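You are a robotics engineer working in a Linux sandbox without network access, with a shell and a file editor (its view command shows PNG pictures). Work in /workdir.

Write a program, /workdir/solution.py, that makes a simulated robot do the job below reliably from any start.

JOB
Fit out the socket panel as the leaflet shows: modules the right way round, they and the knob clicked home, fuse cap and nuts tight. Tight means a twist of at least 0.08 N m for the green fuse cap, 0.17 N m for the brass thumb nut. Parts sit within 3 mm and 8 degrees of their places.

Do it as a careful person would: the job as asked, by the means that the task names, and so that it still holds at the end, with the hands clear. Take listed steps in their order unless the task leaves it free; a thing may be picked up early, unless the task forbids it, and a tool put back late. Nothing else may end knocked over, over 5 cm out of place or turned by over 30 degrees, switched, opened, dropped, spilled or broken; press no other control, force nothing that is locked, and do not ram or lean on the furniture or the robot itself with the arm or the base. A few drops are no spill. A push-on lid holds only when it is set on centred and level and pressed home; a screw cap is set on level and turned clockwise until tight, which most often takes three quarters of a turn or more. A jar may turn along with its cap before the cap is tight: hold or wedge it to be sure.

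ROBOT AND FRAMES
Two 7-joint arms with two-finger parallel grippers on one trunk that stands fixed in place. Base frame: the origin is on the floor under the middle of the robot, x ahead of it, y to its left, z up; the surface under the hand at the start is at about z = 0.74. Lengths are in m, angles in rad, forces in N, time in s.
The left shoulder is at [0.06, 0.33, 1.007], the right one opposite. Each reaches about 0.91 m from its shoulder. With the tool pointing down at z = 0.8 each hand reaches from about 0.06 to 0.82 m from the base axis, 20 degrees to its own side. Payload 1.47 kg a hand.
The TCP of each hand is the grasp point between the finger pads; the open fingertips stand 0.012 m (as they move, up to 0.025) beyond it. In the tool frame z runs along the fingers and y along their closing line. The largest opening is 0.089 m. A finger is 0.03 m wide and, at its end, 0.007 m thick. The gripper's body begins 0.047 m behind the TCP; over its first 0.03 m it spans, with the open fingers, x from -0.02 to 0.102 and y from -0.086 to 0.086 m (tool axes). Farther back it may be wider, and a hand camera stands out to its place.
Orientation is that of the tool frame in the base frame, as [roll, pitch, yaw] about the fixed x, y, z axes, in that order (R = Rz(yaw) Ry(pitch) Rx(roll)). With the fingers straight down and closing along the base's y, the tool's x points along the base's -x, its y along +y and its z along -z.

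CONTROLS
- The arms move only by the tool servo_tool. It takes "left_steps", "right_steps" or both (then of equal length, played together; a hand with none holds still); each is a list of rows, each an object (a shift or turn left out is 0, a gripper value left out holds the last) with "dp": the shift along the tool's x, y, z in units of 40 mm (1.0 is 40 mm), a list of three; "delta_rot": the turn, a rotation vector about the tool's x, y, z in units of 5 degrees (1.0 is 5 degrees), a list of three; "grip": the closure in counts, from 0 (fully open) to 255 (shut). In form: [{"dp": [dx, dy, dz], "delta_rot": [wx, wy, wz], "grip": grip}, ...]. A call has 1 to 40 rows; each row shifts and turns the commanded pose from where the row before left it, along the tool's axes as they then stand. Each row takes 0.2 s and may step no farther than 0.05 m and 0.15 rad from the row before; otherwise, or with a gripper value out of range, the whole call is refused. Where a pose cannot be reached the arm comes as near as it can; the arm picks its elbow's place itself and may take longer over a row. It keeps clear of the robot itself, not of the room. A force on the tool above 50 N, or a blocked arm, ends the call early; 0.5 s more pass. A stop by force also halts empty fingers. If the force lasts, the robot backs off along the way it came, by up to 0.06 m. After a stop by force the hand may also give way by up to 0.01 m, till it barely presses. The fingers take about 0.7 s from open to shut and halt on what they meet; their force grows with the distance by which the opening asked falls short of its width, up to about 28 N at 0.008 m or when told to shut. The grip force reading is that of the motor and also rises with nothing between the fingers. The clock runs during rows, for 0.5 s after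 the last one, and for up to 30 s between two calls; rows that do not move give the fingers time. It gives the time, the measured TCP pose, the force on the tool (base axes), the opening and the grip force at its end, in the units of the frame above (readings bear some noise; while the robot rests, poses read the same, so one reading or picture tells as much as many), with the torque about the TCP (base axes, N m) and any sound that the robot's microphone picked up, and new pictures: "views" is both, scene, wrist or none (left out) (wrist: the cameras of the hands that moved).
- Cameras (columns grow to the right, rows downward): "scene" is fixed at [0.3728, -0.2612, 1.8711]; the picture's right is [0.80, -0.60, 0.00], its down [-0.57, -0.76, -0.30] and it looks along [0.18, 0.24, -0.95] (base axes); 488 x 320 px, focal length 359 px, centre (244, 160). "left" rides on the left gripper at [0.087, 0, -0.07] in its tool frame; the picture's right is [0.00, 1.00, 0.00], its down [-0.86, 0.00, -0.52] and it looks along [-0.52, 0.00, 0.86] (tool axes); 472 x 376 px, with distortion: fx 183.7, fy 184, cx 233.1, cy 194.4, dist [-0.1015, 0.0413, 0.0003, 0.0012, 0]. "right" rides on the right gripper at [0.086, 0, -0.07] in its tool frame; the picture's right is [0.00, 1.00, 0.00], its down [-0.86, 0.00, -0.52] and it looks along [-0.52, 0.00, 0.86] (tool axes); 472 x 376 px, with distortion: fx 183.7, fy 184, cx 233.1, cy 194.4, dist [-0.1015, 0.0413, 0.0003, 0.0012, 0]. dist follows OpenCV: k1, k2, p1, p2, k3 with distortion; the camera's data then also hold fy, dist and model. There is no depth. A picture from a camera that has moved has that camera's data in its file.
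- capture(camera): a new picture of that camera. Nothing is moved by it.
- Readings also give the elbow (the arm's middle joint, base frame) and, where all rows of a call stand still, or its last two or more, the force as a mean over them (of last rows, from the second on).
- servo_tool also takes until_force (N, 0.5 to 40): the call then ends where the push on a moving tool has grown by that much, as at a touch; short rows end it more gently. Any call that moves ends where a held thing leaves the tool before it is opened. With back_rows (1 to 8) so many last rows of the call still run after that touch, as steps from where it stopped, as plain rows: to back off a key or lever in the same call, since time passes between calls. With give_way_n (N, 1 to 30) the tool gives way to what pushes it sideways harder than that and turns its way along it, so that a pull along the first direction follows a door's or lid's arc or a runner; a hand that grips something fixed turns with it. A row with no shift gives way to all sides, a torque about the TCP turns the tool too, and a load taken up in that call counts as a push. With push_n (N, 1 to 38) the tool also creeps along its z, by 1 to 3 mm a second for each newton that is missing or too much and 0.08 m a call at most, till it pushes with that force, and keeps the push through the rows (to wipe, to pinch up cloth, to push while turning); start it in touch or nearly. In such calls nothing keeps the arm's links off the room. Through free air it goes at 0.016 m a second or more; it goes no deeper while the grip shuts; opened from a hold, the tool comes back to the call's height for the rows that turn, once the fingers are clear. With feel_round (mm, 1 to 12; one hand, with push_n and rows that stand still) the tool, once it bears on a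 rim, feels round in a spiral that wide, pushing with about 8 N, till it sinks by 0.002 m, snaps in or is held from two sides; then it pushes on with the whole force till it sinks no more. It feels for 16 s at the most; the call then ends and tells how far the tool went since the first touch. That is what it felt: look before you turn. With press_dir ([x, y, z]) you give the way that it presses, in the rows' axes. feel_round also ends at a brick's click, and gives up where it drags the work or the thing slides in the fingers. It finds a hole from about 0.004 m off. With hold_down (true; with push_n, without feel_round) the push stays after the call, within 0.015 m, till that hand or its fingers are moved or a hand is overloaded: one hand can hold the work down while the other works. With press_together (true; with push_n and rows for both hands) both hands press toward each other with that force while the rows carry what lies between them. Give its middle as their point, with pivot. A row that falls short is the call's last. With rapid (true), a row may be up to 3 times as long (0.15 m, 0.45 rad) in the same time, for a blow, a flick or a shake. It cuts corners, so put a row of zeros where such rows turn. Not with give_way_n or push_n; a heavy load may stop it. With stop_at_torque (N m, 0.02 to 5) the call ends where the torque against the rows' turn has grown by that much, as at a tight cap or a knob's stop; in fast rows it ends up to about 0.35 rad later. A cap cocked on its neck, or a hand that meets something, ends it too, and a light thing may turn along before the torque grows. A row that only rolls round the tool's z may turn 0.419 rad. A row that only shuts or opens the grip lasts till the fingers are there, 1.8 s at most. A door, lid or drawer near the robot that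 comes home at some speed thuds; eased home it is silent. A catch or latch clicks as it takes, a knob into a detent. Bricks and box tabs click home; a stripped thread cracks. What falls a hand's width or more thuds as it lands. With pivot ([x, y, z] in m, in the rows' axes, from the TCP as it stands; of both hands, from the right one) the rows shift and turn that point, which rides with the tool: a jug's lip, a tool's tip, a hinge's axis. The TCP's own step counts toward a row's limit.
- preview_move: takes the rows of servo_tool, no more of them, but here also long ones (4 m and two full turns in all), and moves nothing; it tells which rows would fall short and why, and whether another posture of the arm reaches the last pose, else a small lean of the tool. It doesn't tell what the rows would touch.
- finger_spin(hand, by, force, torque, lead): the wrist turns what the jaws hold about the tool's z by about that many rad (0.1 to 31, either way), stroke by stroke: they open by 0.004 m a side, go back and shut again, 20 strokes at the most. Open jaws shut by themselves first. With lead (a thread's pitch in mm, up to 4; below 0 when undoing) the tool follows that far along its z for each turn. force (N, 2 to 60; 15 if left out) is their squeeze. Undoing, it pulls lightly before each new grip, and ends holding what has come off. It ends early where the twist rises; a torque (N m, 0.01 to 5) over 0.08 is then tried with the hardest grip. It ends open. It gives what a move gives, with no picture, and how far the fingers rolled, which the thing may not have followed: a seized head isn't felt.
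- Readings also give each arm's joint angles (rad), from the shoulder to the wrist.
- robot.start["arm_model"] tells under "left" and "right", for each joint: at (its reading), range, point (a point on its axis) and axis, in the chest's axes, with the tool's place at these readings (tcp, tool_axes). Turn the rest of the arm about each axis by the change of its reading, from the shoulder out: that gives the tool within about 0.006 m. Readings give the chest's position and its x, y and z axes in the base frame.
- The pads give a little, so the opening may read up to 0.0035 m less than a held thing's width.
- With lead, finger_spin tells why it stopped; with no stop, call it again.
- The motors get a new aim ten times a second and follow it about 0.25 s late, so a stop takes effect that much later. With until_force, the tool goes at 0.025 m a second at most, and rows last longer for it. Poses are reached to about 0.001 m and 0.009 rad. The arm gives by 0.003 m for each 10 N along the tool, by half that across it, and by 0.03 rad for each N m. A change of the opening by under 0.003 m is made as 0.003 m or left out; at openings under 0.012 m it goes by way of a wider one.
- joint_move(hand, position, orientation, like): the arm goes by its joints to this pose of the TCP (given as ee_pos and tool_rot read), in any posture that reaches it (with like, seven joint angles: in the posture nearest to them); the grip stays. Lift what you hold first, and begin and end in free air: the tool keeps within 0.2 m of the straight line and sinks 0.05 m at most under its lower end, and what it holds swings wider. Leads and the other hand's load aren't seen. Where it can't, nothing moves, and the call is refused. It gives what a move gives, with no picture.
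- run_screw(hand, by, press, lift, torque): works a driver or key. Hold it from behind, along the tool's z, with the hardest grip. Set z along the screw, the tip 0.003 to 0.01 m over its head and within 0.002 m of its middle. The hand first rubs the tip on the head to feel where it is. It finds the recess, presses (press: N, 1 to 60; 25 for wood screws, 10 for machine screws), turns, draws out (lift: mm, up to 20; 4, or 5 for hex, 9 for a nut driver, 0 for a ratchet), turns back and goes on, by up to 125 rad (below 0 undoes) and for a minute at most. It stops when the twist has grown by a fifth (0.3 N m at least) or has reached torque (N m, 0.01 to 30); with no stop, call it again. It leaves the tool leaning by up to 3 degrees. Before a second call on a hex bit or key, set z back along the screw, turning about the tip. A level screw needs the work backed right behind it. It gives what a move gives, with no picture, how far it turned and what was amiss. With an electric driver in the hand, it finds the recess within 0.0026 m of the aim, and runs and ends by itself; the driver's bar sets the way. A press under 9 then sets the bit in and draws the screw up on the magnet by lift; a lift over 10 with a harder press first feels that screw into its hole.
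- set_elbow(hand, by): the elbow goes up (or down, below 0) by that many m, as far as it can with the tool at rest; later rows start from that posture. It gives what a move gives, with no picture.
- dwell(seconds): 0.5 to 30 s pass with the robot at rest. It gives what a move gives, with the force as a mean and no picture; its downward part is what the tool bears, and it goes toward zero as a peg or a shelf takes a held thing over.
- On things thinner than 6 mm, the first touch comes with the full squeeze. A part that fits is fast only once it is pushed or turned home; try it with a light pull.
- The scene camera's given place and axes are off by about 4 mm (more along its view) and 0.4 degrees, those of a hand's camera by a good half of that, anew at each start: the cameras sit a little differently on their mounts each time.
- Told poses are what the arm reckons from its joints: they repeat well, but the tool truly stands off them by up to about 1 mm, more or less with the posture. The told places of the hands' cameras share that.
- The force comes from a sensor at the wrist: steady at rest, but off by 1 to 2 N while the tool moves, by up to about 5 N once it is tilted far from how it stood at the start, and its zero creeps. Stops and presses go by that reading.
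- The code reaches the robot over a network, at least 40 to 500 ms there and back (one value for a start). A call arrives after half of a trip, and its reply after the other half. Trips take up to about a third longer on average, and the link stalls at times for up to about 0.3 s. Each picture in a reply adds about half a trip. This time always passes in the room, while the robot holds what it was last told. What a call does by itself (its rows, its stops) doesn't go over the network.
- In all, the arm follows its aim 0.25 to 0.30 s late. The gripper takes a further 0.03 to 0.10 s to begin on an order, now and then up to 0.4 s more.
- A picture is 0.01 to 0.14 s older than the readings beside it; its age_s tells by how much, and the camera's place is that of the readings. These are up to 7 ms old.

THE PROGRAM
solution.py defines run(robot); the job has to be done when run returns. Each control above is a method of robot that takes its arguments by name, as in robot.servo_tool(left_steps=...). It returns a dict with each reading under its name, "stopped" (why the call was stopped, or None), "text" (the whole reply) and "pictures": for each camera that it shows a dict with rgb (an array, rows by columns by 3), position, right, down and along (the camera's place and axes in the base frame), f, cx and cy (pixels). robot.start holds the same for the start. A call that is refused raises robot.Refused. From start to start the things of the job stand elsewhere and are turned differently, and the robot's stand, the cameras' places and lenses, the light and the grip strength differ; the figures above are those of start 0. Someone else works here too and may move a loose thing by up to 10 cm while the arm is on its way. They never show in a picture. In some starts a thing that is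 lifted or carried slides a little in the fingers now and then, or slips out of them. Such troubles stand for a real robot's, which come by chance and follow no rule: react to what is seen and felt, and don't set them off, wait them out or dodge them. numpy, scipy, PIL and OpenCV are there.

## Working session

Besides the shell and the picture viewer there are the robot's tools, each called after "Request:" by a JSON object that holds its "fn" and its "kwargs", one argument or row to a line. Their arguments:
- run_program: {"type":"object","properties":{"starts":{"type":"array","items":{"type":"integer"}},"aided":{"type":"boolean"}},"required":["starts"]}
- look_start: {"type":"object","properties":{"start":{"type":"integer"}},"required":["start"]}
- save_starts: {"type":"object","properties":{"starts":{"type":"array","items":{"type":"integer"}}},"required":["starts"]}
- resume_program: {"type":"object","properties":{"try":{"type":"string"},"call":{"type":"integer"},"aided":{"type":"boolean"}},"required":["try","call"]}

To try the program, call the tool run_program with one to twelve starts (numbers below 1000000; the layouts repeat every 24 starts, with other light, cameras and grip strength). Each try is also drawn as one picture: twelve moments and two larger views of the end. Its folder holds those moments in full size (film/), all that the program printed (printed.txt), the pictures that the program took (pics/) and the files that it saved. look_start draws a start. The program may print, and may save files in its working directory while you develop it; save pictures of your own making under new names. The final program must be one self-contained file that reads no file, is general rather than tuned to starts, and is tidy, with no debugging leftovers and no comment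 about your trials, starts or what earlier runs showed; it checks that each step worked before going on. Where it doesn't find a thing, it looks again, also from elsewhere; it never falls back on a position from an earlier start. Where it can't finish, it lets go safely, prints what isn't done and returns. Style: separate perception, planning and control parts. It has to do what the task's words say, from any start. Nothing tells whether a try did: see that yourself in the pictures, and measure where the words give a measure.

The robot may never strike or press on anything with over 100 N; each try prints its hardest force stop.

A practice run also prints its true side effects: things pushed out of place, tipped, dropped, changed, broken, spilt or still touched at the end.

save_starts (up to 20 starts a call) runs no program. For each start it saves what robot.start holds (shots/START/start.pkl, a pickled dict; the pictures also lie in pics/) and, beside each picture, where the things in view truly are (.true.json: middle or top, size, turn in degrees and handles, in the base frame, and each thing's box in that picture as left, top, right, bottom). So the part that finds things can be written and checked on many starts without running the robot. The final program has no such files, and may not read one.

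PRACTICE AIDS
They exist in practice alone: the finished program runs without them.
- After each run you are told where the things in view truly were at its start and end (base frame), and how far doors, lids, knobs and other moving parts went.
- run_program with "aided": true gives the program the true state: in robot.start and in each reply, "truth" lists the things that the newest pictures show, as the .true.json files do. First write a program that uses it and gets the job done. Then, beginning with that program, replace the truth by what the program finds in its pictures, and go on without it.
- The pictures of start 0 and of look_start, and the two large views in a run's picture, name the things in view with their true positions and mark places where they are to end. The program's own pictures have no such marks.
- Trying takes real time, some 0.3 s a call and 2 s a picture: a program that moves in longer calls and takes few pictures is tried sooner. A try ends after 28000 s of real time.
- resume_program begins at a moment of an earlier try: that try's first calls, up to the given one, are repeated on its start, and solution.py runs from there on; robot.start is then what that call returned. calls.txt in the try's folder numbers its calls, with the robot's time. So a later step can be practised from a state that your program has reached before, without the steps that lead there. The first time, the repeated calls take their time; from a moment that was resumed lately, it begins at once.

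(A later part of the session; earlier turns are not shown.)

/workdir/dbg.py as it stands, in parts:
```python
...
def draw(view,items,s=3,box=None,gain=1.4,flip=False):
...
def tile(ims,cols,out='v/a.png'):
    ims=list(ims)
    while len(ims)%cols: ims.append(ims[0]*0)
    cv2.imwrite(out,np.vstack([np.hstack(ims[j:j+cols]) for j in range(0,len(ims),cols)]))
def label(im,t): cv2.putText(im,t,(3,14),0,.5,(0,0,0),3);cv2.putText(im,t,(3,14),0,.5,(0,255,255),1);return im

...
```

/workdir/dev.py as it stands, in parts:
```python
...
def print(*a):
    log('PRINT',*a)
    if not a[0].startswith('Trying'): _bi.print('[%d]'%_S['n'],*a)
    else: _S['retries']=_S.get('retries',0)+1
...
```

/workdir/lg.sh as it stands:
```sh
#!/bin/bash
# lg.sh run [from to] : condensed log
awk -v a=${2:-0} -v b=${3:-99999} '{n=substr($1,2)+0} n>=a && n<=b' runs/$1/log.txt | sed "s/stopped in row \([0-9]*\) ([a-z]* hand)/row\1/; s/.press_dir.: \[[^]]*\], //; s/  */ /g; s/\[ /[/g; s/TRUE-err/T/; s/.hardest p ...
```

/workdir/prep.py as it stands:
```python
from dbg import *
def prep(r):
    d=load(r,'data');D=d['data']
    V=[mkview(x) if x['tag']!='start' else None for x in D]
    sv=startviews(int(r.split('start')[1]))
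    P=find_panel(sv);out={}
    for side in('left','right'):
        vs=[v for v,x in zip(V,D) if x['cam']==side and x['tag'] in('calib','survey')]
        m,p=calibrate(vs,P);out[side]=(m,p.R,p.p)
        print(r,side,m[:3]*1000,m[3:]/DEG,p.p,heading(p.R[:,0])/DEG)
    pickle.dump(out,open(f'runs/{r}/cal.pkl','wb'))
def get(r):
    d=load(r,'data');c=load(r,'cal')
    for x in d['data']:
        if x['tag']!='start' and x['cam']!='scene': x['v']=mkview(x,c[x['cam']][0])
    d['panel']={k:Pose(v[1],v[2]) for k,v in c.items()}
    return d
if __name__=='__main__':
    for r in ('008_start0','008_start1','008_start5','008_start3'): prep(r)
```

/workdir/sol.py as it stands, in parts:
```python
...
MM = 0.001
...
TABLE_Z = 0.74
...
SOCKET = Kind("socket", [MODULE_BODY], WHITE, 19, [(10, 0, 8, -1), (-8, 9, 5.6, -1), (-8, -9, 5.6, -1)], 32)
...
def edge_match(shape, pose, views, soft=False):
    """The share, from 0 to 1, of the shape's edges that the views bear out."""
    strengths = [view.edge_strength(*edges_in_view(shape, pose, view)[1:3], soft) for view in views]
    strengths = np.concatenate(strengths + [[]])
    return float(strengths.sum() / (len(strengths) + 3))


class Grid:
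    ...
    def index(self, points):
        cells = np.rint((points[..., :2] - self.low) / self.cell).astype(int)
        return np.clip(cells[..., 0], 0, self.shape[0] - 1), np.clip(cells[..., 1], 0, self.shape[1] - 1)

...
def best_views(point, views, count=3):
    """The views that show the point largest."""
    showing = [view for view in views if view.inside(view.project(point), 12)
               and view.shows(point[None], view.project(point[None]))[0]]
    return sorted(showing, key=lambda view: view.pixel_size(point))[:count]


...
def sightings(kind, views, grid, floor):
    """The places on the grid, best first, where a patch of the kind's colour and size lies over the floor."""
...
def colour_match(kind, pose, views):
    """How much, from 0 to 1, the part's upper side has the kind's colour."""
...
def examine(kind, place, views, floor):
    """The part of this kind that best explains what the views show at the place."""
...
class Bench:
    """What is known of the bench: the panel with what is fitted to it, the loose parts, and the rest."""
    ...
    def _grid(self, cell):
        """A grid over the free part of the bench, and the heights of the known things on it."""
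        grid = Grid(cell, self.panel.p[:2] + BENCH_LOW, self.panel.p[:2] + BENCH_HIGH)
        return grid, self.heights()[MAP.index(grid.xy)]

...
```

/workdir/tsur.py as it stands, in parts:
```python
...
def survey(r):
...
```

```bash
cd /workdir && grep SURVEY runs/023_start21/log.txt | cut -c1-900; ./lg.sh 023_start21 30 176 | grep -v "^[0-9]* [lr] \|joint\| view " | cut -c1-200; ./lg.sh 023_start17 436 500 | grep -v "joint\| view " | cut -c1-200; ./lg.sh 023_start20 162 215 | grep -v "^[0-9]* [lr] \|joint" | cut -c1-200
```

```text
[30 52s] SURVEY [562.2  20.4 740. ] [(array([-2.4,  1.4, -2.4]), array([-0.1, -0. , -0.2])), (array([1.6, 0.7, 1.2]), array([0.4, 0. , 0.2]))] 19 [('narrow plate', '0.73', 68, 1), ('wide plate', '0.71', 76, 1), ('thumb nut', '0.62', 72, -23), ('fuse cap', '0.59', 78, 47), ('thumb nut', '0.57', 71, -40), ('pilot light', '0.57uL', 71, 27), ('red switch', '0.55', 65, 30), ('white switch', '0.55', 43, 21), ('fuse stand', '0.52', 65, 37), ('thumb nut', '0.51', 77, -29), ('thumb nut', '0.50', 87, -26), ('socket', '0.50', 55, -27), ('socket', '0.50', 46, -25), ('white switch', '0.49', 49, 27), ('white switch', '0.48', 55, 33), ('timer knob', '0.46', 53, -42), ('white switch', '0.46', 52, 38), ('timer', '0.44', 67, -27), ('charger', '0.34', 53, -47)]
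30 SURVEY [562.2 20.4 740. ] [(array([-2.4, 1.4, -2.4]), array([-0.1, -0. , -0.2])), (array([1.6, 0.7, 1.2]), array([0.4, 0. , 0.2]))] 19 [(narrow plate, 0.73, 68, 1), (wide plate, 0.71, 76, 1), (thum
30 ===== the socket at 28 mm in the wide row real 102
30 PLAN right (461.4 -258.6 783.1 tw-21 ln-0) w42/56 -> (595.6 49.0 797.1 tw0 ln-0) SEATS 0.04
33 AGAIN True 0.58/0.56 d[0.7 -0.1 -0. ] r[0.0, 0.0, -0.03] T [0.1 0.3 -0. ] yaw -111.0 tilt 0 foot 0.74
41 HELD 0.54 tool d [-1.3 0.1 0. ] r [0. 0. 0.] T [-1.1 -0.3 0.3] yaw -90.0 tilt 0 foot 0.786
41 PANEL [-0.9 -0.3 0. ] -0.00
43 OFFERED d[0.3 -0. 10.7] r[-0.09, -0.11, -0.1]
47 ===== the socket at -28 mm in the wide row real 134
47 PLAN right (554.2 -270.0 783.1 tw115 ln0) w42/56 -> (595.7 -8.0 797.1 tw90 ln-0) SEATS 0.08
50 AGAIN True 0.55/0.71 d[0.4 -0.6 -0. ] r[-0.0, 0.0, 0.24] T [-0.4 -0.6 -0. ] yaw -65.0 tilt 0 foot 0.74
58 HELD 0.51 tool d [-0.6 0.1 -0. ] r [0. 0. -0.] T [0. -0.8 -0.1] yaw -90.0 tilt 0 foot 0.786
58 PANEL [-0.1 -0.4 -0. ] -0.08
60 OFFERED d[0.6 -0.2 14.5] r[-0.0, 0.09, 0.16]
66 ===== the socket at -86 mm in the wide row real 176
93 SEARCHED socket [(0.38, , array([542.1, 607.4, 761. ]), )]
96 AGAIN False 0.20/0.24 d[0. 0. 0.] r[0.0, 0.0, 0.0] 
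96 PRINT Trying again: there is no clear way for the left arm.
97 PRINT Trying again: there is no clear way for the left arm.
125 SEARCHED socket [(0.34, , array([414.9, -405.8, 756. ]), T [-0.1 -0.8 -0. ] yaw 1.0 tilt 0 foot 0.74)]
125 PLAN right (419.9 -405.7 783.1 tw1 ln-0) w42/56 -> (595.8 -70.0 797.1 tw-90 ln0) SEATS 0.14
128 AGAIN True 0.57/0.49 d[0.1 1.1 0. ] r[-0.0, -0.0, -1.14] T [0. 0.3 -0. ] yaw 1.0 tilt 0 foot 0.74
136 HELD 0.50 tool d [-1.1 -0.1 -0. ] r [-0. 0. 0.] T [0.2 0.8 -0.8] yaw -90.0 tilt 0 foot 0.785
136 PANEL [-0. 0. -0.] -0.19
138 OFFERED d[0.3 0.4 10.1] r[-0.11, 0.09, -0.09]
142 ===== the charger at -142 mm in the wide row real 265
142 PLAN right (532.9 -474.5 783.1 tw86 ln-0) w42/56 -> (595.9 -122.0 797.1 tw-90 ln0) SEATS 0.09
145 AGAIN True 0.59/0.37 d[0.8 0.1 -0. ] r[0.0, 0.0, 0.22] T [-0.3 0.6 -0. ] yaw 86.0 tilt 0 foot 0.74
153 HELD 0.40 tool d [-0.8 -0. 0. ] r [-0. -0. -0.] T [0. 0.5 -0.2] yaw -90.0 tilt 0 foot 0.786
153 PANEL [-0.4 0.1 -0. ] -0.16
155 OFFERED d[0.6 -0.4 10.5] r[0.0, 0.09, -0.12]
159 ===== the timer at 86 mm in the wide row real 290
159 PLAN right (672.2 -279.0 783.1 tw-83 ln-0) w42/56 -> (595.5 106.0 797.1 tw90 ln-0) SEATS 0.10
162 AGAIN True 0.67/0.81 d[0.2 -0.9 -0. ] r[0.0, -0.0, -0.52] T [-0.7 0.2 -0. ] yaw 97.0 tilt 0 foot 0.74
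170 HELD 0.43 tool d [0.1 0.1 0. ] r [-0. 0. 0.] T [-0.4 -0.1 -0.1] yaw -90.0 tilt 0 foot 0.786
170 PANEL [0.3 -0.5 -0. ] 0.06
172 OFFERED d[0.3 0.3 10.6] r[-0.11, -0.09, 0.26]
176 ===== the white switch at -142 mm in the narrow row real 313
176 PLAN left (430.6 216.5 784.1 tw-57 ln-0) w32/46 -> (528.9 -122.1 798.1 tw-90 ln-0) SEATS 0.06
436 l 3 {uf: 5} p [697.6 22.5 777.1] F [-0.6 0. 0.3] w70.4 
442 HELD 0.62 tool d [0.1 -0.2 0.2] r [0.1 -0.4 -0.1] T [0.8 -0.2 0.5] yaw -90.0 tilt 0 foot 0.822
442 PANEL [0.5 -0.1 0. ] -0.04
448 l 23 {uf: 4} p [597.1 23. 799.3] F [-1.3 0.1 0.6] w55.9 [row21: TOUCH]
448 OFFERED d[0. 0.1 4.3] r[0.26, -0.28, 0.13]
449 l 5 {push_n: 10, feel_round: 4} p [597.7 23.2 797.7] F [-0.3 -1.6 6.2] w55.9 [the left went: [0.0002, 0.0002, -0.0016]]
450 l 8 {push_n: 1, gw: 1} p [597.8 23.5 798.1] F [0.1 -0.4 0.8] w55.9 
452 l 3 p [597.4 23.7 857.3] F [-1. 0. 0.] w0.0 [row3: the held thing left the tool]
452 PRINT Trying again: the left arm was row3: the held thing left the tool.
460 SEARCHED wide plate [(0.58, P, array([597. , 19.8, 774.7]), T [1. 0.8 0.7] yaw -90.0 tilt 0 foot 0.77)]
460 PLAN right (597.0 19.8 794.0 tw90 ln0) w59/68 askew -> None relay 0.44
465 r 3 {uf: 5} p [597.4 19.7 794.3] F [0.9 0.4 0.3] w68.1 
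467 r 6 {uf: 7} p [597.2 19.5 813.4] F [0.8 0.4 -1.1] w55.9 
472 HELD 0.68 tool d [-0.3 -0.1 0.6] r [-0.2 -0. 0.3] T [-0.4 -0.3 0. ] yaw -90.0 tilt 0 foot 0.77
473 r 6 {uf: 5} p [403.3 0. 772. ] F [0.7 0.4 -0.7] w55.9 
474 r 15 {uf: 3} p [403.9 0.3 764.1] F [0.7 0.4 0. ] w55.9 [row7: TOUCH]
483 SEARCHED wide plate [(0.78, , array([403.8, -0.2, 744. ]), T [-0.2 -0.2 0. ] yaw -90.0 tilt 0 foot 0.74)]
483 PLAN right (403.8 -0.2 763.2 tw90 ln0) w56/70 -> (596.8 20.1 793.2 tw90 ln0) SEATS 0.35
486 AGAIN True 0.82/0.31 d[-0.2 0. 0. ] r[-0.0, -0.0, -0.0] T [-0.4 -0.2 0. ] yaw -90.0 tilt 0 foot 0.74
488 r 3 {uf: 5} p [404. -0.4 764. ] F [1.1 0.3 0.4] w69.7 
494 HELD 0.65 tool d [0.3 -0.1 0. ] r [-0. -0.3 0.1] T [-0.1 -0.1 0.5] yaw -90.0 tilt 0 foot 0.823
494 PANEL [-0.4 0.1 0. ] 0.03
500 r 23 {uf: 4} p [596.5 20.3 793.7] F [0.7 0. 0.1] w55.9 [row23: TOUCH]
500 OFFERED d[0.1 0.8 -0.2] r[-0.17, -0.03, 0.01]
162 PRINT Trying again: the left arm was stopped (left hand): the held thing left the tool.
166 view 28 left
168 view 29 left
168 POSTURE-DIFF [-1. -3. -0. 131. 19. 54. -102.]
170 view 30 left
170 SEARCHED white switch [(0.48, , array([589.1, 342.1, 755.5]), T [0.1 -0.9 0.5] yaw -76.0 tilt 0 foot 0.74), (0.46, , array([714.6, 332.1, 755.5]), TRUE-err [0.6 0.1 0.5] yaw -64.0 tilt 0 foot 0.74
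172 view 31 left
172 AGAIN True 0.51/0.63 d[-0.9 -0. -0. ] r[-0.0, -0.0, -1.48] T [-0.6 0.6 0. ] yaw -53.0 tilt 175 foot 0.738
172 ORIENT False [-0.8 -0.6 -0. ] [0. 0. -1.]
174 view 32 left
174 AGAIN True 0.53/0.40 d[-0.2 -0.2 -0. ] r[-0.0, -0.0, -0.29] T [-3.5 -1.7 0. ] yaw -53.0 tilt 175 foot 0.738
174 ORIENT False [-0.8 -0.6 -0. ] [0. -0. -1.]
176 view 33 left
176 AGAIN True 0.53/0.65 d[-0.3 -0.4 0. ] r[0.0, -0.0, -0.23] T [-3.7 -2.1 0. ] yaw -53.0 tilt 175 foot 0.738
176 ORIENT False [-0.8 -0.6 -0. ] [0. -0. -1.]
178 view 34 left
178 AGAIN True 0.54/0.68 d[-0.3 1. -0. ] r[-0.0, 0.0, 3.41] T [-3.3 -1.8 0. ] yaw -53.0 tilt 175 foot 0.738
178 ORIENT False [-0.8 -0.6 -0. ] [0. -0. -1.]
180 view 35 left
180 AGAIN True 0.52/0.41 d[-0.1 0.1 -0. ] r[0.0, -0.0, -0.64] T [-3.8 -1.6 0. ] yaw -53.0 tilt 175 foot 0.738
180 ORIENT True [-0.8 -0.6 -0. ] [0. 0. -1.]
180 PLAN left (472.1 313.5 770.2 tw216 ln-18) w22/36 -> (346.3 53.7 768.8 tw255 ln72) relay 1.42
184 view 36 left
184 AGAIN True 0.47/0.23 d[-0.1 0.1 0. ] r[0.0, 0.0, 1.32] T [-3.6 -2. 0. ] yaw -53.0 tilt 175 foot 0.738
192 view 37 left
192 HELD 0.39 tool d [-0.1 0.1 0. ] r [-0. -0. 0.] T [0.5 -1.4 5. ] yaw -15.0 tilt 95 foot 0.765
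196 PLAN left (342.5 40.1 784.3 tw255 ln0) w22/36 -> (529.1 -15.4 798.3 tw-0 ln0) SEATS 0.03
200 view 38 left
200 AGAIN True 0.43/0.43 d[0.3 0.2 0. ] r[-0.0, 0.0, -0.97] T [-0.2 -1.7 1.5] yaw -16.0 tilt 90 foot 0.74
200 ORIENT False [0.3 1. 0. ] [-0. -0. 1.]
200 PRINT Trying again: the white switch lies another way round.
205 view 39 right
205 AGAIN True 0.60/0.68 d[0.2 1.7 -0. ] r[-0.0, 0.0, 0.69] T [0.6 2.6 0. ] yaw -16.0 tilt 90 foot 0.74
205 ORIENT True [-0.3 -1. -0. ] [-0. -0. 1.]
205 PLAN left (340.7 32.4 770.2 tw256 ln-18) w22/36 -> (346.3 53.7 766.2 tw255 ln72) relay 1.89
208 view 40 left
208 AGAIN True 0.44/0.22 d[0.8 0.4 0. ] r[0.0, 0.0, -1.28] T [0.3 -0.6 0. ] yaw -16.0 tilt 90 foot 0.74
```

```bash
cd /workdir && cat > t13.py <<'EOF'
from tsur import *
r='023_start21';vs,P,T=survey(r);b=Bench(P);c=np.array([.415,-.405,.756])
grid,h=b._grid(2.5*MM);S=sightings(SOCKET,vs,grid,TABLE_Z);print([(i,(s*1000).round()) for i,s in enumerate(S) if np.linalg.norm(s-c)<.03],len(S))
p=examine(SOCKET,c,vs,TABLE_Z);near=best_views(c,vs);print(p.match,p.centre,[vs.index(v) for v in near],[(round(edge_match(SOCKET.body,p.pose,[v]),2),round(colour_match(SOCKET,p.pose,[v]),2)) for v in near])
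ims=[label(cv2.resize(draw(v,[],s=1,gain=170/np.percentile(v.image,85)),(472,376)),str(k)) for k,v in enumerate(vs) if k>=6]
tile(ims,3)
EOF
python t13.py
```

```text
[(2, array([ 405., -417.,  762.]))] 87
0.48492463024823745 [ 0.4152 -0.4043  0.756 ] [11, 8] [(0.54, 0.84), (0.53, 0.75)]
```

View /workdir/v/a.png

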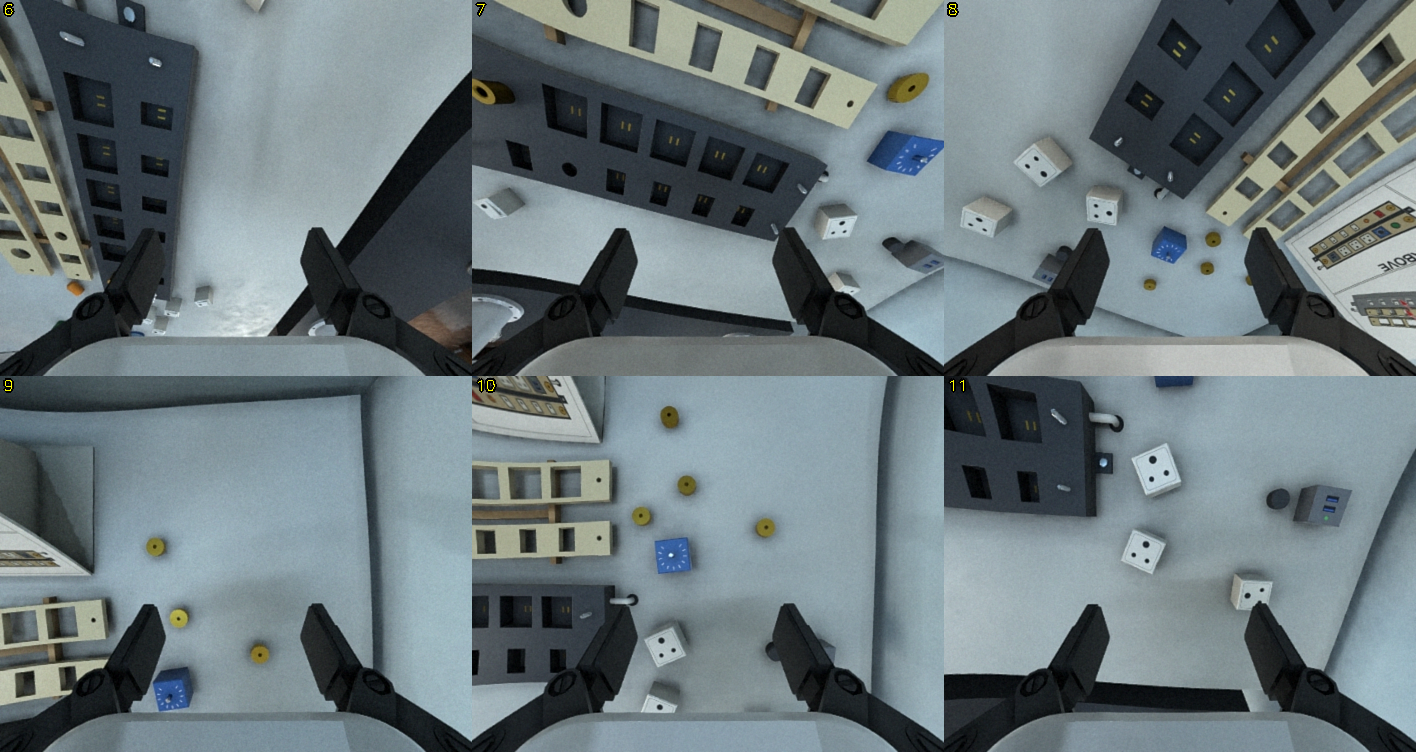

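```bash
cd /workdir && wc -l src/*.py && cat src/29_bench.py
```

```text
   195 src/10_head.py
   142 src/15_things.py
    34 src/17_hand.py
   205 src/20_view.py
    92 src/25_panel.py
   323 src/27_parts.py
   139 src/29_bench.py
   391 src/30_plan.py
   166 src/40_control.py
   457 src/50_job.py
  2144 total


# The free part of the bench top, in the panel's frame: a wall bounds it on the right.
BENCH_LOW, BENCH_HIGH = np.array([-0.32, -0.595]), np.array([0.48, 0.6])
MAP = Grid(2 * MM, (0.1, -0.85), (1.15, 0.95))


class Bench:
    """What is known of the bench: the panel with what is fitted to it, the loose parts, and the rest."""

    def __init__(self, panel):
        self.panel = panel
        self.fitted, self.loose, self.fixtures = [], [], []
        self.rack, self.fuse_in_stand = None, True
        far, left, _ = np.moveaxis(panel.inverse()(MAP.at_height(TABLE_Z)), -1, 0)
        self.on_bench = far > BENCH_LOW[0]
        self.leaflet_area = (far > 0.27) & (np.abs(left) < 0.31)
        self.walls = np.where(left < BENCH_LOW[1], 2.0, TABLE_Z)
        self._set_clutter(TABLE_Z + 0.06 + 0.05 * (left > 0.45))

    def _set_clutter(self, heights):
        """The leaflet leans back, so behind its foot the clutter rises as a ramp."""
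        behind = np.logical_or.accumulate(self.leaflet_area & (heights > TABLE_Z + MM), axis=0)
        ramp = TABLE_Z + 0.01 + 2.7 * MAP.cell * behind.cumsum(axis=0)
        self.clutter = np.where(behind, ramp, np.where(self.on_bench, heights, TABLE_Z)).astype(np.float32)

    def assembly(self):
        """The shapes of the panel and of what is fitted to it, with their poses in the panel's frame."""
        return [(PANEL, Pose()), (PANEL_FITTINGS, Pose())] + [(kind.shape, pose) for kind, pose in self.fitted]

    def shapes(self, without=None):
        return ([(shape, self.panel * pose) for shape, pose in self.assembly()] + self.fixtures
                + [(part.kind.shape, part.pose) for part in self.loose if part is not without])

    def heights(self, without=None):
        """The height of all known things over each cell of the map."""
        heights = self.walls.astype(np.float32)
        tops = [pose(solid.corners) for shape, pose in self.shapes(without) for solid in shape.solids]
        for corners in sorted(tops, key=lambda c: c[:, 2].max()):
            cv2.fillConvexPoly(heights, MAP.outline(corners), float(corners[:, 2].max()), shift=4)
        return heights

    def view_of(self, part, view):
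        """The view, knowing of the things that stand between its camera and the part."""
        around = part.centre + (part.pose(part.kind.skin) - part.centre) * (1.6, 1.6, 1)
        return view.behind([(shape, pose) for shape, pose in self.shapes(part) if shape is not RACK and any(
            solid.hides(pose.inverse()(around), pose.inverse()(view.eye)).any() for solid in shape.solids)])

    def of_kind(self, kind):
        return [part for part in self.loose if part.kind is kind]

    def sees_fuse_in_stand(self, views):
        for stand in self.of_kind(FUSE_STAND):
            pose = stand.pose * FUSE_IN_STAND
            near = [view.behind([(FUSE_STAND.body, stand.pose)]) for view in best_views(pose(FUSE.shape.high), views)]
            self.fuse_in_stand = slide_search(FUSE.body, pose, near, MM, MM)[0] > 0.26
        return self.fuse_in_stand

    def _grid(self, cell):
        """A grid over the free part of the bench, and the heights of the known things on it."""
        grid = Grid(cell, self.panel.p[:2] + BENCH_LOW, self.panel.p[:2] + BENCH_HIGH)
        return grid, self.heights()[MAP.index(grid.xy)]

    def _is_new(self, part):
        known = [other.centre for other in self.loose if other.kind not in PLATES or part.kind in PLATES]
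        known += [(self.panel * pose)(kind.body.centre) for kind, pose in self.fitted if kind is part.kind]
        return all(np.linalg.norm(part.centre - centre) > 18 * MM for centre in known)

    def find_parts(self, wanted, views, near, radius):
        """Adds what the views show of the wanted parts within radius of near; tells whether they show any.

        wanted maps each kind to its number.
        """
        def within(xy):
            return np.linalg.norm(xy - near[:2], axis=-1) < radius

        (grid, heights), found, known = self._grid(2.5 * MM), [], len(self.loose)
        for kind, count in wanted.items():
            if kind in PLATES:
                others = [known for known in self.shapes() if any(known[0] is plate.shape for plate in PLATES)]
                found.append(find_plate(kind, views, (TABLE_Z + RACK.high[2], TABLE_Z), others))
            elif kind is FUSE:
                fine = self._grid(1.5 * MM)[0]
                bare = (self.clutter[MAP.index(fine.xy)] < TABLE_Z + MM) & within(fine.xy)
                found.append(find_lying_fuse(views, fine, self.shapes(), bare))
            else:
                places = [place for place in sightings(kind, views, grid, TABLE_Z)
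                          if heights[grid.index(place)] < place[2] and self._may_hold_part(place) and within(place[:2])]
                found += [examine(kind, place, views, TABLE_Z) for place in places[:14 + 5 * count]]
        for part in sorted((part for part in found if part), key=lambda part: -part.match):
            if part.match > FAIR_MATCH and self._is_new(part) and len(self.of_kind(part.kind)) < wanted[part.kind]:
                if not part.sure:
                    orient(part)
                if part.match > GOOD_MATCH or (part.sure and part.kind.marks):
                    self.loose.append(part)
        return len(self.loose) > known

    def _may_hold_part(self, place):
        far, left, _ = self.panel.inverse()(place)
        return far < 0.3 or abs(left) > 0.2

    def perches(self, kind, views, near):
        """Parts of the kind as they seem to lie on or beside the known things about the point near, best first."""
        grid, heights = self._grid(2 * MM)
        beside = ndimage.maximum_filter(heights, round(0.05 / grid.cell))
        tiles = (np.indices(grid.shape) % 6 == 0).all(axis=0) & (beside > TABLE_Z + MM) & (beside < 1)
        floors = heights, ndimage.maximum_filter(heights, round(kind.size.min() / grid.cell))
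        places = np.unique(np.vstack([np.dstack([grid.xy, floor])[tiles] for floor in floors]), axis=0)
        masks = {view: cv2.GaussianBlur(np.float32(likeness(kind, view.colours())), (0, 0), 2) for view in views}
        shares = blend(places + 0.7 * kind.size.min() * EZ, views, lambda view, pixels: sample(masks[view], pixels))
        ranks = np.minimum(shares, 0.3) - 1.5 * np.linalg.norm((places - near)[:, :2], axis=1)
        places = [places[k] for k in np.argsort(-ranks) if shares[k] > 0.08][:60]
        found = [examine(kind, place + 0.5 * kind.size.min() * EZ, views, place[2]) for place in places]
        best = []
        for part in sorted((part for part in found if part), key=lambda part: -part.match):
            if self._is_new(part) and all(np.linalg.norm(part.centre - other.centre) > 0.025 for other in best):
                best.append(part)
        return best

    def find_perched(self, guess, views):
        """Adds the part that close views show perched about where the guess is; tells whether they do."""
        part = examine_perched(guess.kind, guess.centre, [self.view_of(guess, view) for view in views])
        if part.match > 0.28 and self._is_new(part):
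            self.loose.append(part)
        return part in self.loose

    def find_surroundings(self, views):
        """Places the rack under the narrow plate and maps whatever else stands on the bench."""
        for plate in self.of_kind(NARROW_PLATE):
            self.rack = level_pose(*plate.pose.p[:2], TABLE_Z, heading(plate.pose.R[:, 0]))
            self.fixtures.append((RACK, self.rack))
        coarse = Grid(4 * MM, MAP.low, MAP.xy[-1, -1] + MM)
        heights = ndimage.grey_opening(clutter_heights(views, self.shapes(), coarse), size=3)
        self._set_clutter(heights[coarse.index(MAP.xy)])

    def locate_panel(self, view, near, radius):
        """The panel's pose as one close view shows it around a point, which is given in the panel's frame."""
        shape = Shape.joined(self.assembly()[:1] + self.assembly()[2:], near, radius)
        return fit_pose(shape, self.panel, [view], level_spread(1.5 * MM, 0.3 * DEG))
```

```bash
cd /workdir && cat src/27_parts.py
```

```text
GOOD_MATCH, FAIR_MATCH = 0.32, 0.22


def colour_traits(colours):
    logs = np.log(np.asarray(colours) + 0.03)
    return np.stack([logs[..., 0] - logs[..., 1], logs[..., 2] - logs[..., 1], logs.mean(axis=-1)], axis=-1)


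def likeness(kind, colours):
    """How much the colours, from 0 to 1, are those of the kind."""
    own = colour_traits(kind.colour)
    off = colour_traits(colours) - own
    tint = np.linalg.norm(off[..., :2], axis=-1) / (0.06 + 0.25 * np.linalg.norm(own[:2]))
    shade = np.minimum(off[..., 2], 0) / 0.13 if kind.colour == WHITE else off[..., 2] / 0.35
    return np.exp(-0.5 * (tint ** 2 + shade ** 2))


def likeness_at(kind, view, pixels):
    return likeness(kind, sample(view.colours(evened=kind.colour == WHITE), pixels))


def best_views(point, views, count=3):
    """The views that show the point largest."""
    showing = [view for view in views if view.inside(view.project(point), 12)
               and view.shows(point[None], view.project(point[None]))[0]]
    return sorted(showing, key=lambda view: view.pixel_size(point))[:count]


def blend(points, views, measure):
    """The mean of measure(view, pixels) at the points, over the views that show them; close views count most."""
    total, weights = 0.0, 0.02
    for view in views:
        pixels = view.project(points)
        weight = (sample(view.open_area(), pixels) > 0.99) * (MM / view.pixel_size(points)) ** 2
        total, weights = total + weight * measure(view, pixels), weights + weight
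    return total / weights


def sightings(kind, views, grid, floor):
    """The places on the grid, best first, where a patch of the kind's colour and size lies over the floor."""
    points = grid.at_height(floor + 0.7 * kind.size[2])
    shares = blend(points, views, lambda view, pixels: likeness_at(kind, view, pixels))
    patches = ndimage.white_tophat(shares, size=round(0.07 / grid.cell))
    patches = ndimage.gaussian_filter(patches, kind.size[:2].mean() / 4 / grid.cell)
    peaks = (patches == ndimage.maximum_filter(patches, size=round(0.022 / grid.cell))) & (patches > 0.1)
    return points[peaks][np.argsort(-patches[peaks])]


def resting(kind, R, centre, floor):
    """The pose of a part that is turned by R and rests on the floor, with its middle over centre."""
    p = centre - R @ kind.body.centre
    return Pose(R, (p[0], p[1], floor - (kind.body.corners @ R[2]).min()))


def rests(kind):
    """The turns that give the kind's plain body all its different looks on a level top."""
    steps = np.arange(0, 180, 10) * DEG
    square = abs(kind.size[0] - kind.size[1]) < MM
    standing = [turn(yaw * EZ) for yaw in (steps[:1] if kind.round else steps[:9] if square else steps)]
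    if kind is FUSE_STAND:
        return standing
    return standing + [turn(yaw * EZ) @ turn(np.pi / 2 * EX) for yaw in steps]


def ways_round(kind):
    """The turns about its middle that leave the kind's plain body much the same."""
    if kind in (NUT, FUSE, FUSE_STAND):
        return [np.eye(3)]
    if kind.round:
        return [np.eye(3), turn(np.pi * EX)]
    return [Q for Q in Rotation.create_group("O").as_matrix().round()
            if np.abs(np.abs(Q) @ kind.size - kind.size).max() < 3 * MM]


def colour_match(kind, pose, views):
    """How much, from 0 to 1, the part's upper side has the kind's colour."""
    points = pose(kind.body.centre + (kind.body.points - kind.body.centre) * 0.75)
    points = points[points[:, 2] >= np.percentile(points[:, 2], 70) - 0.1 * MM]
    values = []
    for view in views:
        pixels = view.project(points)
        values.append(likeness_at(kind, view, pixels[view.shows(points, pixels)]))
    values = np.concatenate(values + [[]])
    return float(values.sum() / (len(values) + 1))


def face_evidence(kind, pose, views):
    """Above 0 where the views show the marks on the part's face, below 0 where they show it without them."""
    xy = np.mgrid[-20:21, -20:21].reshape(2, -1).T
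    xy = xy[(np.abs(xy) <= kind.size[:2] / MM / 2 - 2.5).all(axis=1)]
    pattern = sum(shade * np.clip(0.5 + (size / 2 - np.linalg.norm(xy - (x, y), axis=1)) / 2.5, 0, 1)
                  for x, y, size, shade in kind.marks)
    points = pose(np.c_[xy, np.full(len(xy), kind.face)] * MM)
    middle, evidence = points.mean(axis=0), 0.0
    channel = 0 if kind is RED_SWITCH else 1  # a dark dot on red shows in the red channel alone
    for view in views:
        facing = unit(view.eye - middle) @ pose.R[:, 2]
        pixels = view.project(points)
        shown = view.shows(points, pixels)
        if facing > 0.3 and shown.mean() > 0.8:
            wanted, seen = pattern[shown], sample(view.colours(), pixels[shown])[:, channel]
            agreement = np.cov(wanted, seen)[0, 1] / wanted.std() / np.hypot(seen.std(), 0.025)
            evidence += (agreement - 0.35) * min(1.0, facing * (1.3 * MM / view.pixel_size(middle)) ** 2)
    return evidence


def bore_evidence(kind, pose, views):
    """Above 0 where the views show a dark bore in the part's foot or a plain top, below 0 for the reverse."""
    evidence = 0.0
    for z, outward in ((0, -1), (kind.size[2] / MM, 1)):
        rings = pose([circle(size, z) for size in (0.4 * kind.bore, (kind.bore + kind.size[0] / MM) / 2)])
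        middle = rings[0].mean(axis=0)
        for view in views:
            facing, pixels = outward * unit(view.eye - middle) @ pose.R[:, 2], view.project(rings)
            if facing > 0.45 and view.shows(rings[0], pixels[0]).all():
                inner, outer = np.median(sample(view.colours(), pixels).mean(axis=2), axis=1)
                plain = min(inner / np.clip(outer, 0.02, 1.2 * np.mean(kind.colour)), 1.0)
                evidence += outward * (plain - 0.62) * min(1.0, facing * (1.3 * MM / view.pixel_size(middle)) ** 2)
    return evidence


def outline_misfit(kind, pose, view):
    """By how many pixels one end of a coloured part is blunter or sharper than its shape would show."""
    drawn = view.project(pose(kind.shape.corners))
    spans = [np.arange(low - 3, high + 3, 0.25) for low, high in zip(drawn.min(axis=0), drawn.max(axis=0))]
    pixels = np.dstack(np.meshgrid(*spans))
    seen = pixels[ndimage.binary_opening(likeness_at(kind, view, pixels) > 0.2, iterations=2)]
    if len(seen) == 0:
        return 0.0
    ways = circle(2000, 0, count=32)[:, :2].T
    gaps = np.fft.rfft((seen @ ways).max(axis=0) - (drawn @ ways).max(axis=0)) / 16
    return float(np.linalg.norm(gaps[3:8:2]))


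def settle(kind, pose, views, shape=None):
    shape = shape or kind.shape
    return fit_pose(shape, pose, views, level_spread(2 * MM, 5 * DEG), (2.5, 1.5, 1.2))


def orient(part):
    """Decides from the part's views which way round it is; face down only once all other faces look blank."""
    kind, floor = part.kind, part.pose(part.kind.body.corners)[:, 2].min()
    views = best_views(part.centre, part.views, 8)
    options = []
    for Q in ways_round(kind):
        pose = settle(kind, resting(kind, part.pose.R @ Q, part.centre, floor), views[:3])
        if kind.marks:
            evidence = -0.25 if pose.R[2, 2] < -0.5 else face_evidence(kind, pose, views) + 0.02 * pose.R[2, 2]
        elif kind.bore:
            evidence = bore_evidence(kind, pose, views)
        else:
            evidence = -sum(outline_misfit(kind, pose, view) * (0.8 * MM / view.pixel_size(part.centre)) ** 2
                            for view in views[:3]) / 3
        options.append((evidence, pose))
    options.sort(key=lambda option: -option[0])
    part.pose = options[0][1]
    lead = options[0][0] - options[1][0] if len(options) > 1 else np.inf
    part.sure = lead > 0.2 and (options[0][0] > 0.2 or not kind.marks)


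def part_match(kind, pose, views):
    return edge_match(kind.body, pose, views) * np.sqrt(colour_match(kind, pose, views))


def examine(kind, place, views, floor):
    """The part of this kind that best explains what the views show at the place."""
    near = best_views(place, views)
    if not near:
        return None
    tries = [slide_search(kind.body, resting(kind, R, place, floor), near, 9 * MM, 1.5 * MM) for R in rests(kind)]
    tries.sort(key=lambda t: -t[0])
    poses = [settle(kind, pose, near, kind.body) for _, pose in tries[:4]]
    matches = [part_match(kind, pose, near) for pose in poses]
    return Part(kind, poses[int(np.argmax(matches))], max(matches), views=list(views))


def fit_any_way(shape, starts, views, radius, ways, count):
    """Poses for a shape that may lie tilted: the starts that slide into place best, each fitted freely."""
    tries = sorted((slide_search(shape, start, views, radius, ways=ways) for start in starts), key=lambda t: -t[0])
    spread = np.repeat([4 * MM, 20 * DEG], 3)
    return [fit_pose(shape, pose, views, spread, (5, 4, 3, 3, 2, 2, 1.5)) for _, pose in tries[:count]]


def examine_perched(kind, place, views):
    """The part of this kind that best explains the views, with its middle near the place and turned any way."""
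    turns = rests(kind) + list(Rotation.random(40 if kind.round else 160, random_state=0).as_matrix())
    starts = [Pose(R, place - R @ kind.body.centre) for R in turns]
    poses = fit_any_way(kind.body, starts, views, 12 * MM, (EX, EY, EZ), 16)
    matches = [part_match(kind, pose, views) for pose in poses]
    return Part(kind, poses[int(np.argmax(matches))], max(matches), True, perched=True)


def plate_match(kind, pose, views):
    rails = pose([(x * (kind.size[0] / 2 - 3 * MM), y, 4 * MM) for x in (-1, 1) for y in np.linspace(-0.2, 0.2, 40)])
    colour = blend(rails, views, lambda view, pixels: likeness_at(kind, view, pixels)).mean()
    return edge_match(kind.shape, pose, views) * min(1.0, colour / 0.2)


def find_plate(kind, views, floors, others):
    """The plate of this kind, lying on one of the floors or else perched, or None. others are plates that are known."""
    masks = {view: np.float32(likeness(kind, view.colours()) * ~view.covered_by(others, 2)) for view in views}

    def roughs(z):
        rough = find_slab(views, masks, kind.shape, kind.windows, z)
        return [rough * level_pose(0, 0, z - kind.size[2], yaw) for yaw in (0, np.pi)]

    starts = [rough.shifted((floor - floors[0]) * EZ) for rough in roughs(floors[0] + kind.size[2]) for floor in floors]
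    near = best_views(starts[0].p, views, 5)
    poses = [settle_slab(kind.shape, start, near) for start in starts]
    found = [Part(kind, pose, plate_match(kind, pose, near), True) for pose in poses]
    if max(plate.match for plate in found) < 0.6:
        for z in TABLE_Z + np.arange(14, 65, 12) * MM:
            starts = [rough * Pose(turn(np.array([pitch, roll, 0]) * DEG)) for rough in roughs(z)
                      for pitch in (-4, 0, 4) for roll in range(-80, 81, 20)]
            near = best_views(starts[0].p, views, 5)
            found += [Part(kind, pose, plate_match(kind, pose, near) - 0.08, True, perched=True)
                      for pose in fit_any_way(kind.shape, starts, near, 24 * MM, (EX, EY), 5)]
    plate = max(found, key=lambda plate: plate.match)
    if plate.pose.R[2, 2] < 0:
        plate.pose = plate.pose.turned(turn(np.pi * plate.pose.R[:, 1]), plate.centre)
    return plate if plate.match > 0.33 else None


def find_lying_fuse(views, grid, known, bare):
    """What looks most like the fuse on a bare cell of the grid: a cream middle between bluish ends."""
    def warmth(view, pixels):
        traits = colour_traits(view.colours()) * ~view.covered_by(known, 2)[..., None]
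        return sample(np.clip(traits[..., 0] - traits[..., 1], -0.15, 0.15), pixels)

    tint, found = np.float32(blend(grid.at_height(TABLE_Z + 4 * MM), views, warmth)), []
    reach = round(0.022 / grid.cell)
    offsets = np.dstack(np.mgrid[-reach:reach + 1, -reach:reach + 1]) * grid.cell / MM
    for yaw in np.arange(0, 180, 3) * DEG:
        along, across = np.moveaxis(offsets @ turn(yaw * EZ)[:2, :2], -1, 0)
        window = (np.abs(along) < 20) & (np.abs(across) < 9)
        rod = np.interp(np.abs(along), (8, 10, 15, 17), (1, -0.7, -0.7, 0)) * np.interp(np.abs(across), (1.5, 4), (1, 0))
        mean, square = (cv2.filter2D(image, -1, window / window.sum()) for image in (tint, tint ** 2))
        pattern = window * (rod - rod[window].mean()) / rod[window].std() / window.sum()
        match = cv2.filter2D(tint, -1, pattern) / np.sqrt(np.maximum(square - mean ** 2, 0) + 0.02 ** 2)
        for end in (np.maximum(-rod, 0) * (along * way > 0) for way in (-1, 1)):
            match -= np.clip(0.12 + 3 * cv2.filter2D(tint, -1, end / end.sum()), 0, 1)
        at = np.unravel_index((bare * match).argmax(), grid.shape)
        pose = resting(FUSE, turn(yaw * EZ) @ turn(np.pi / 2 * EY), np.r_[grid.xy[at], 0], TABLE_Z)
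        found.append(Part(FUSE, pose, match[at] - 0.1, True))
    return max(found, key=lambda part: part.match)


def find_again(part, view):
    """Fits the part anew, near where it was; tells whether the view shows it there."""
    kind, views = part.kind, [view]
    shape = kind.shape if part.sure else kind.body

    def merit(pose):
        marks = face_evidence(kind, pose, views) if kind.marks and part.sure else 0
        moved = np.linalg.norm(pose(shape.centre) - part.pose(shape.centre))
        return edge_match(shape, pose, views) + 0.3 * marks - 5 * moved + (colour_match(kind, pose, views) > 0.08)

    if kind in PLATES:
        pose = settle_slab(kind.shape, part.pose, views)
        there = edge_match(kind.shape, pose, views) > 0.4
    elif kind is FUSE and not part.upright:
        grid = Grid(0.7 * MM, part.centre[:2] - 0.035, part.centre[:2] + 0.035)
        found = find_lying_fuse(views, grid, (), np.linalg.norm(grid.xy - part.centre[:2], axis=2) < 0.012)
        there = found.match > FAIR_MATCH
        pose = max((found.pose, found.pose.turned(turn(np.pi * EZ), found.centre)),
                   key=lambda pose: pose.R[:, 2] @ part.pose.R[:, 2])
    else:
        turns = (0,) if kind.round and part.upright else (-12, -6, 0, 6, 12)
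        starts = [slide_search(shape, part.pose.turned(turn(yaw * DEG * EZ), part.centre), views, 20 * MM, 1.2 * MM)[1]
                  for yaw in turns]
        pose = max((settle(kind, start, views, shape) for start in starts + [part.pose]), key=merit)
        edges = max(edge_match(kind.body, pose, views), edge_match(shape, pose, views))
        there = edges > 0.35 and colour_match(kind, pose, views) > 0.08
        if kind.round and part.upright:
            pose = Pose(part.pose.R, pose.p)
    if there:
        part.pose = pose
        part.views.append(view)
    return there


def find_held(kind, expected, view):
    """The pose of a held part, which may have slid down between the pads; a plate may also have turned there.

    One view does not tell a slide from a shift toward the camera's side, and of the two a slide is likelier.
    """
    if kind is FUSE:  # its metal ends hardly show between the fingers
        return expected
    axes = view.tool.R
    shifts, turns = ((2, 0.4, 0.5), (0.4, 2, 0.4)) if kind in PLATES else ((1.5, 0.3, 0.01), (0.01, 0.01, 0.01))
    spread = np.r_[np.multiply(shifts, MM), np.multiply(turns, DEG)]
    moves = [x * MM * axes[:, 0] for x in range(-3, 2)] + [-slid * MM * EZ for slid in range(2, 13)]
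    merits = [edge_match(kind.shape, expected.shifted(move), [view], soft=True) - 5 * np.linalg.norm(move)
              - 0.035 * (move[2] < -1.9 * MM) for move in moves]
    return fit_pose(kind.shape, expected.shifted(moves[np.argmax(merits)]), [view], spread, axes=axes)


def clutter_heights(views, known, grid):
    """How high things reach that are neither the bench top nor among the known shapes."""
    masks = []
    for view in views:
        traits = colour_traits(cv2.GaussianBlur(view.colours(), (0, 0), 1))
        edges = np.sqrt((view.slope_u ** 2 + view.slope_v ** 2).mean(axis=2)) > 5 * view.noise
        mask = np.uint8((np.linalg.norm(traits[..., :2], axis=2) > 0.13) | (traits[..., 2] < -0.8) | edges)
        mask[view.covered_by(known, 3)] = 0
        masks.append(cv2.morphologyEx(mask, cv2.MORPH_CLOSE, np.ones((13, 13), np.uint8)).astype(np.float32))
    heights, step = np.full(grid.shape, TABLE_Z), 12 * MM
    solid = np.ones(grid.shape, bool)
    for level in range(16):
        points = grid.at_height(TABLE_Z + (level + 0.5) * step)[solid]
        seen, covered = np.zeros(len(points)), np.zeros(len(points))
        for view, mask in zip(views, masks):
            pixels = view.project(points)
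            shown = (sample(view.open_area(), pixels) > 0.99) * (MM / view.pixel_size(points)) ** 2
            seen += shown
            covered += shown * sample(mask, pixels)
        solid[solid] = (covered >= 0.75 * seen) & ((seen > 0) | (level > 0))
        heights[solid] += step
        if not solid.any():
            break
    return np.where(solid, 1.05, heights)
```

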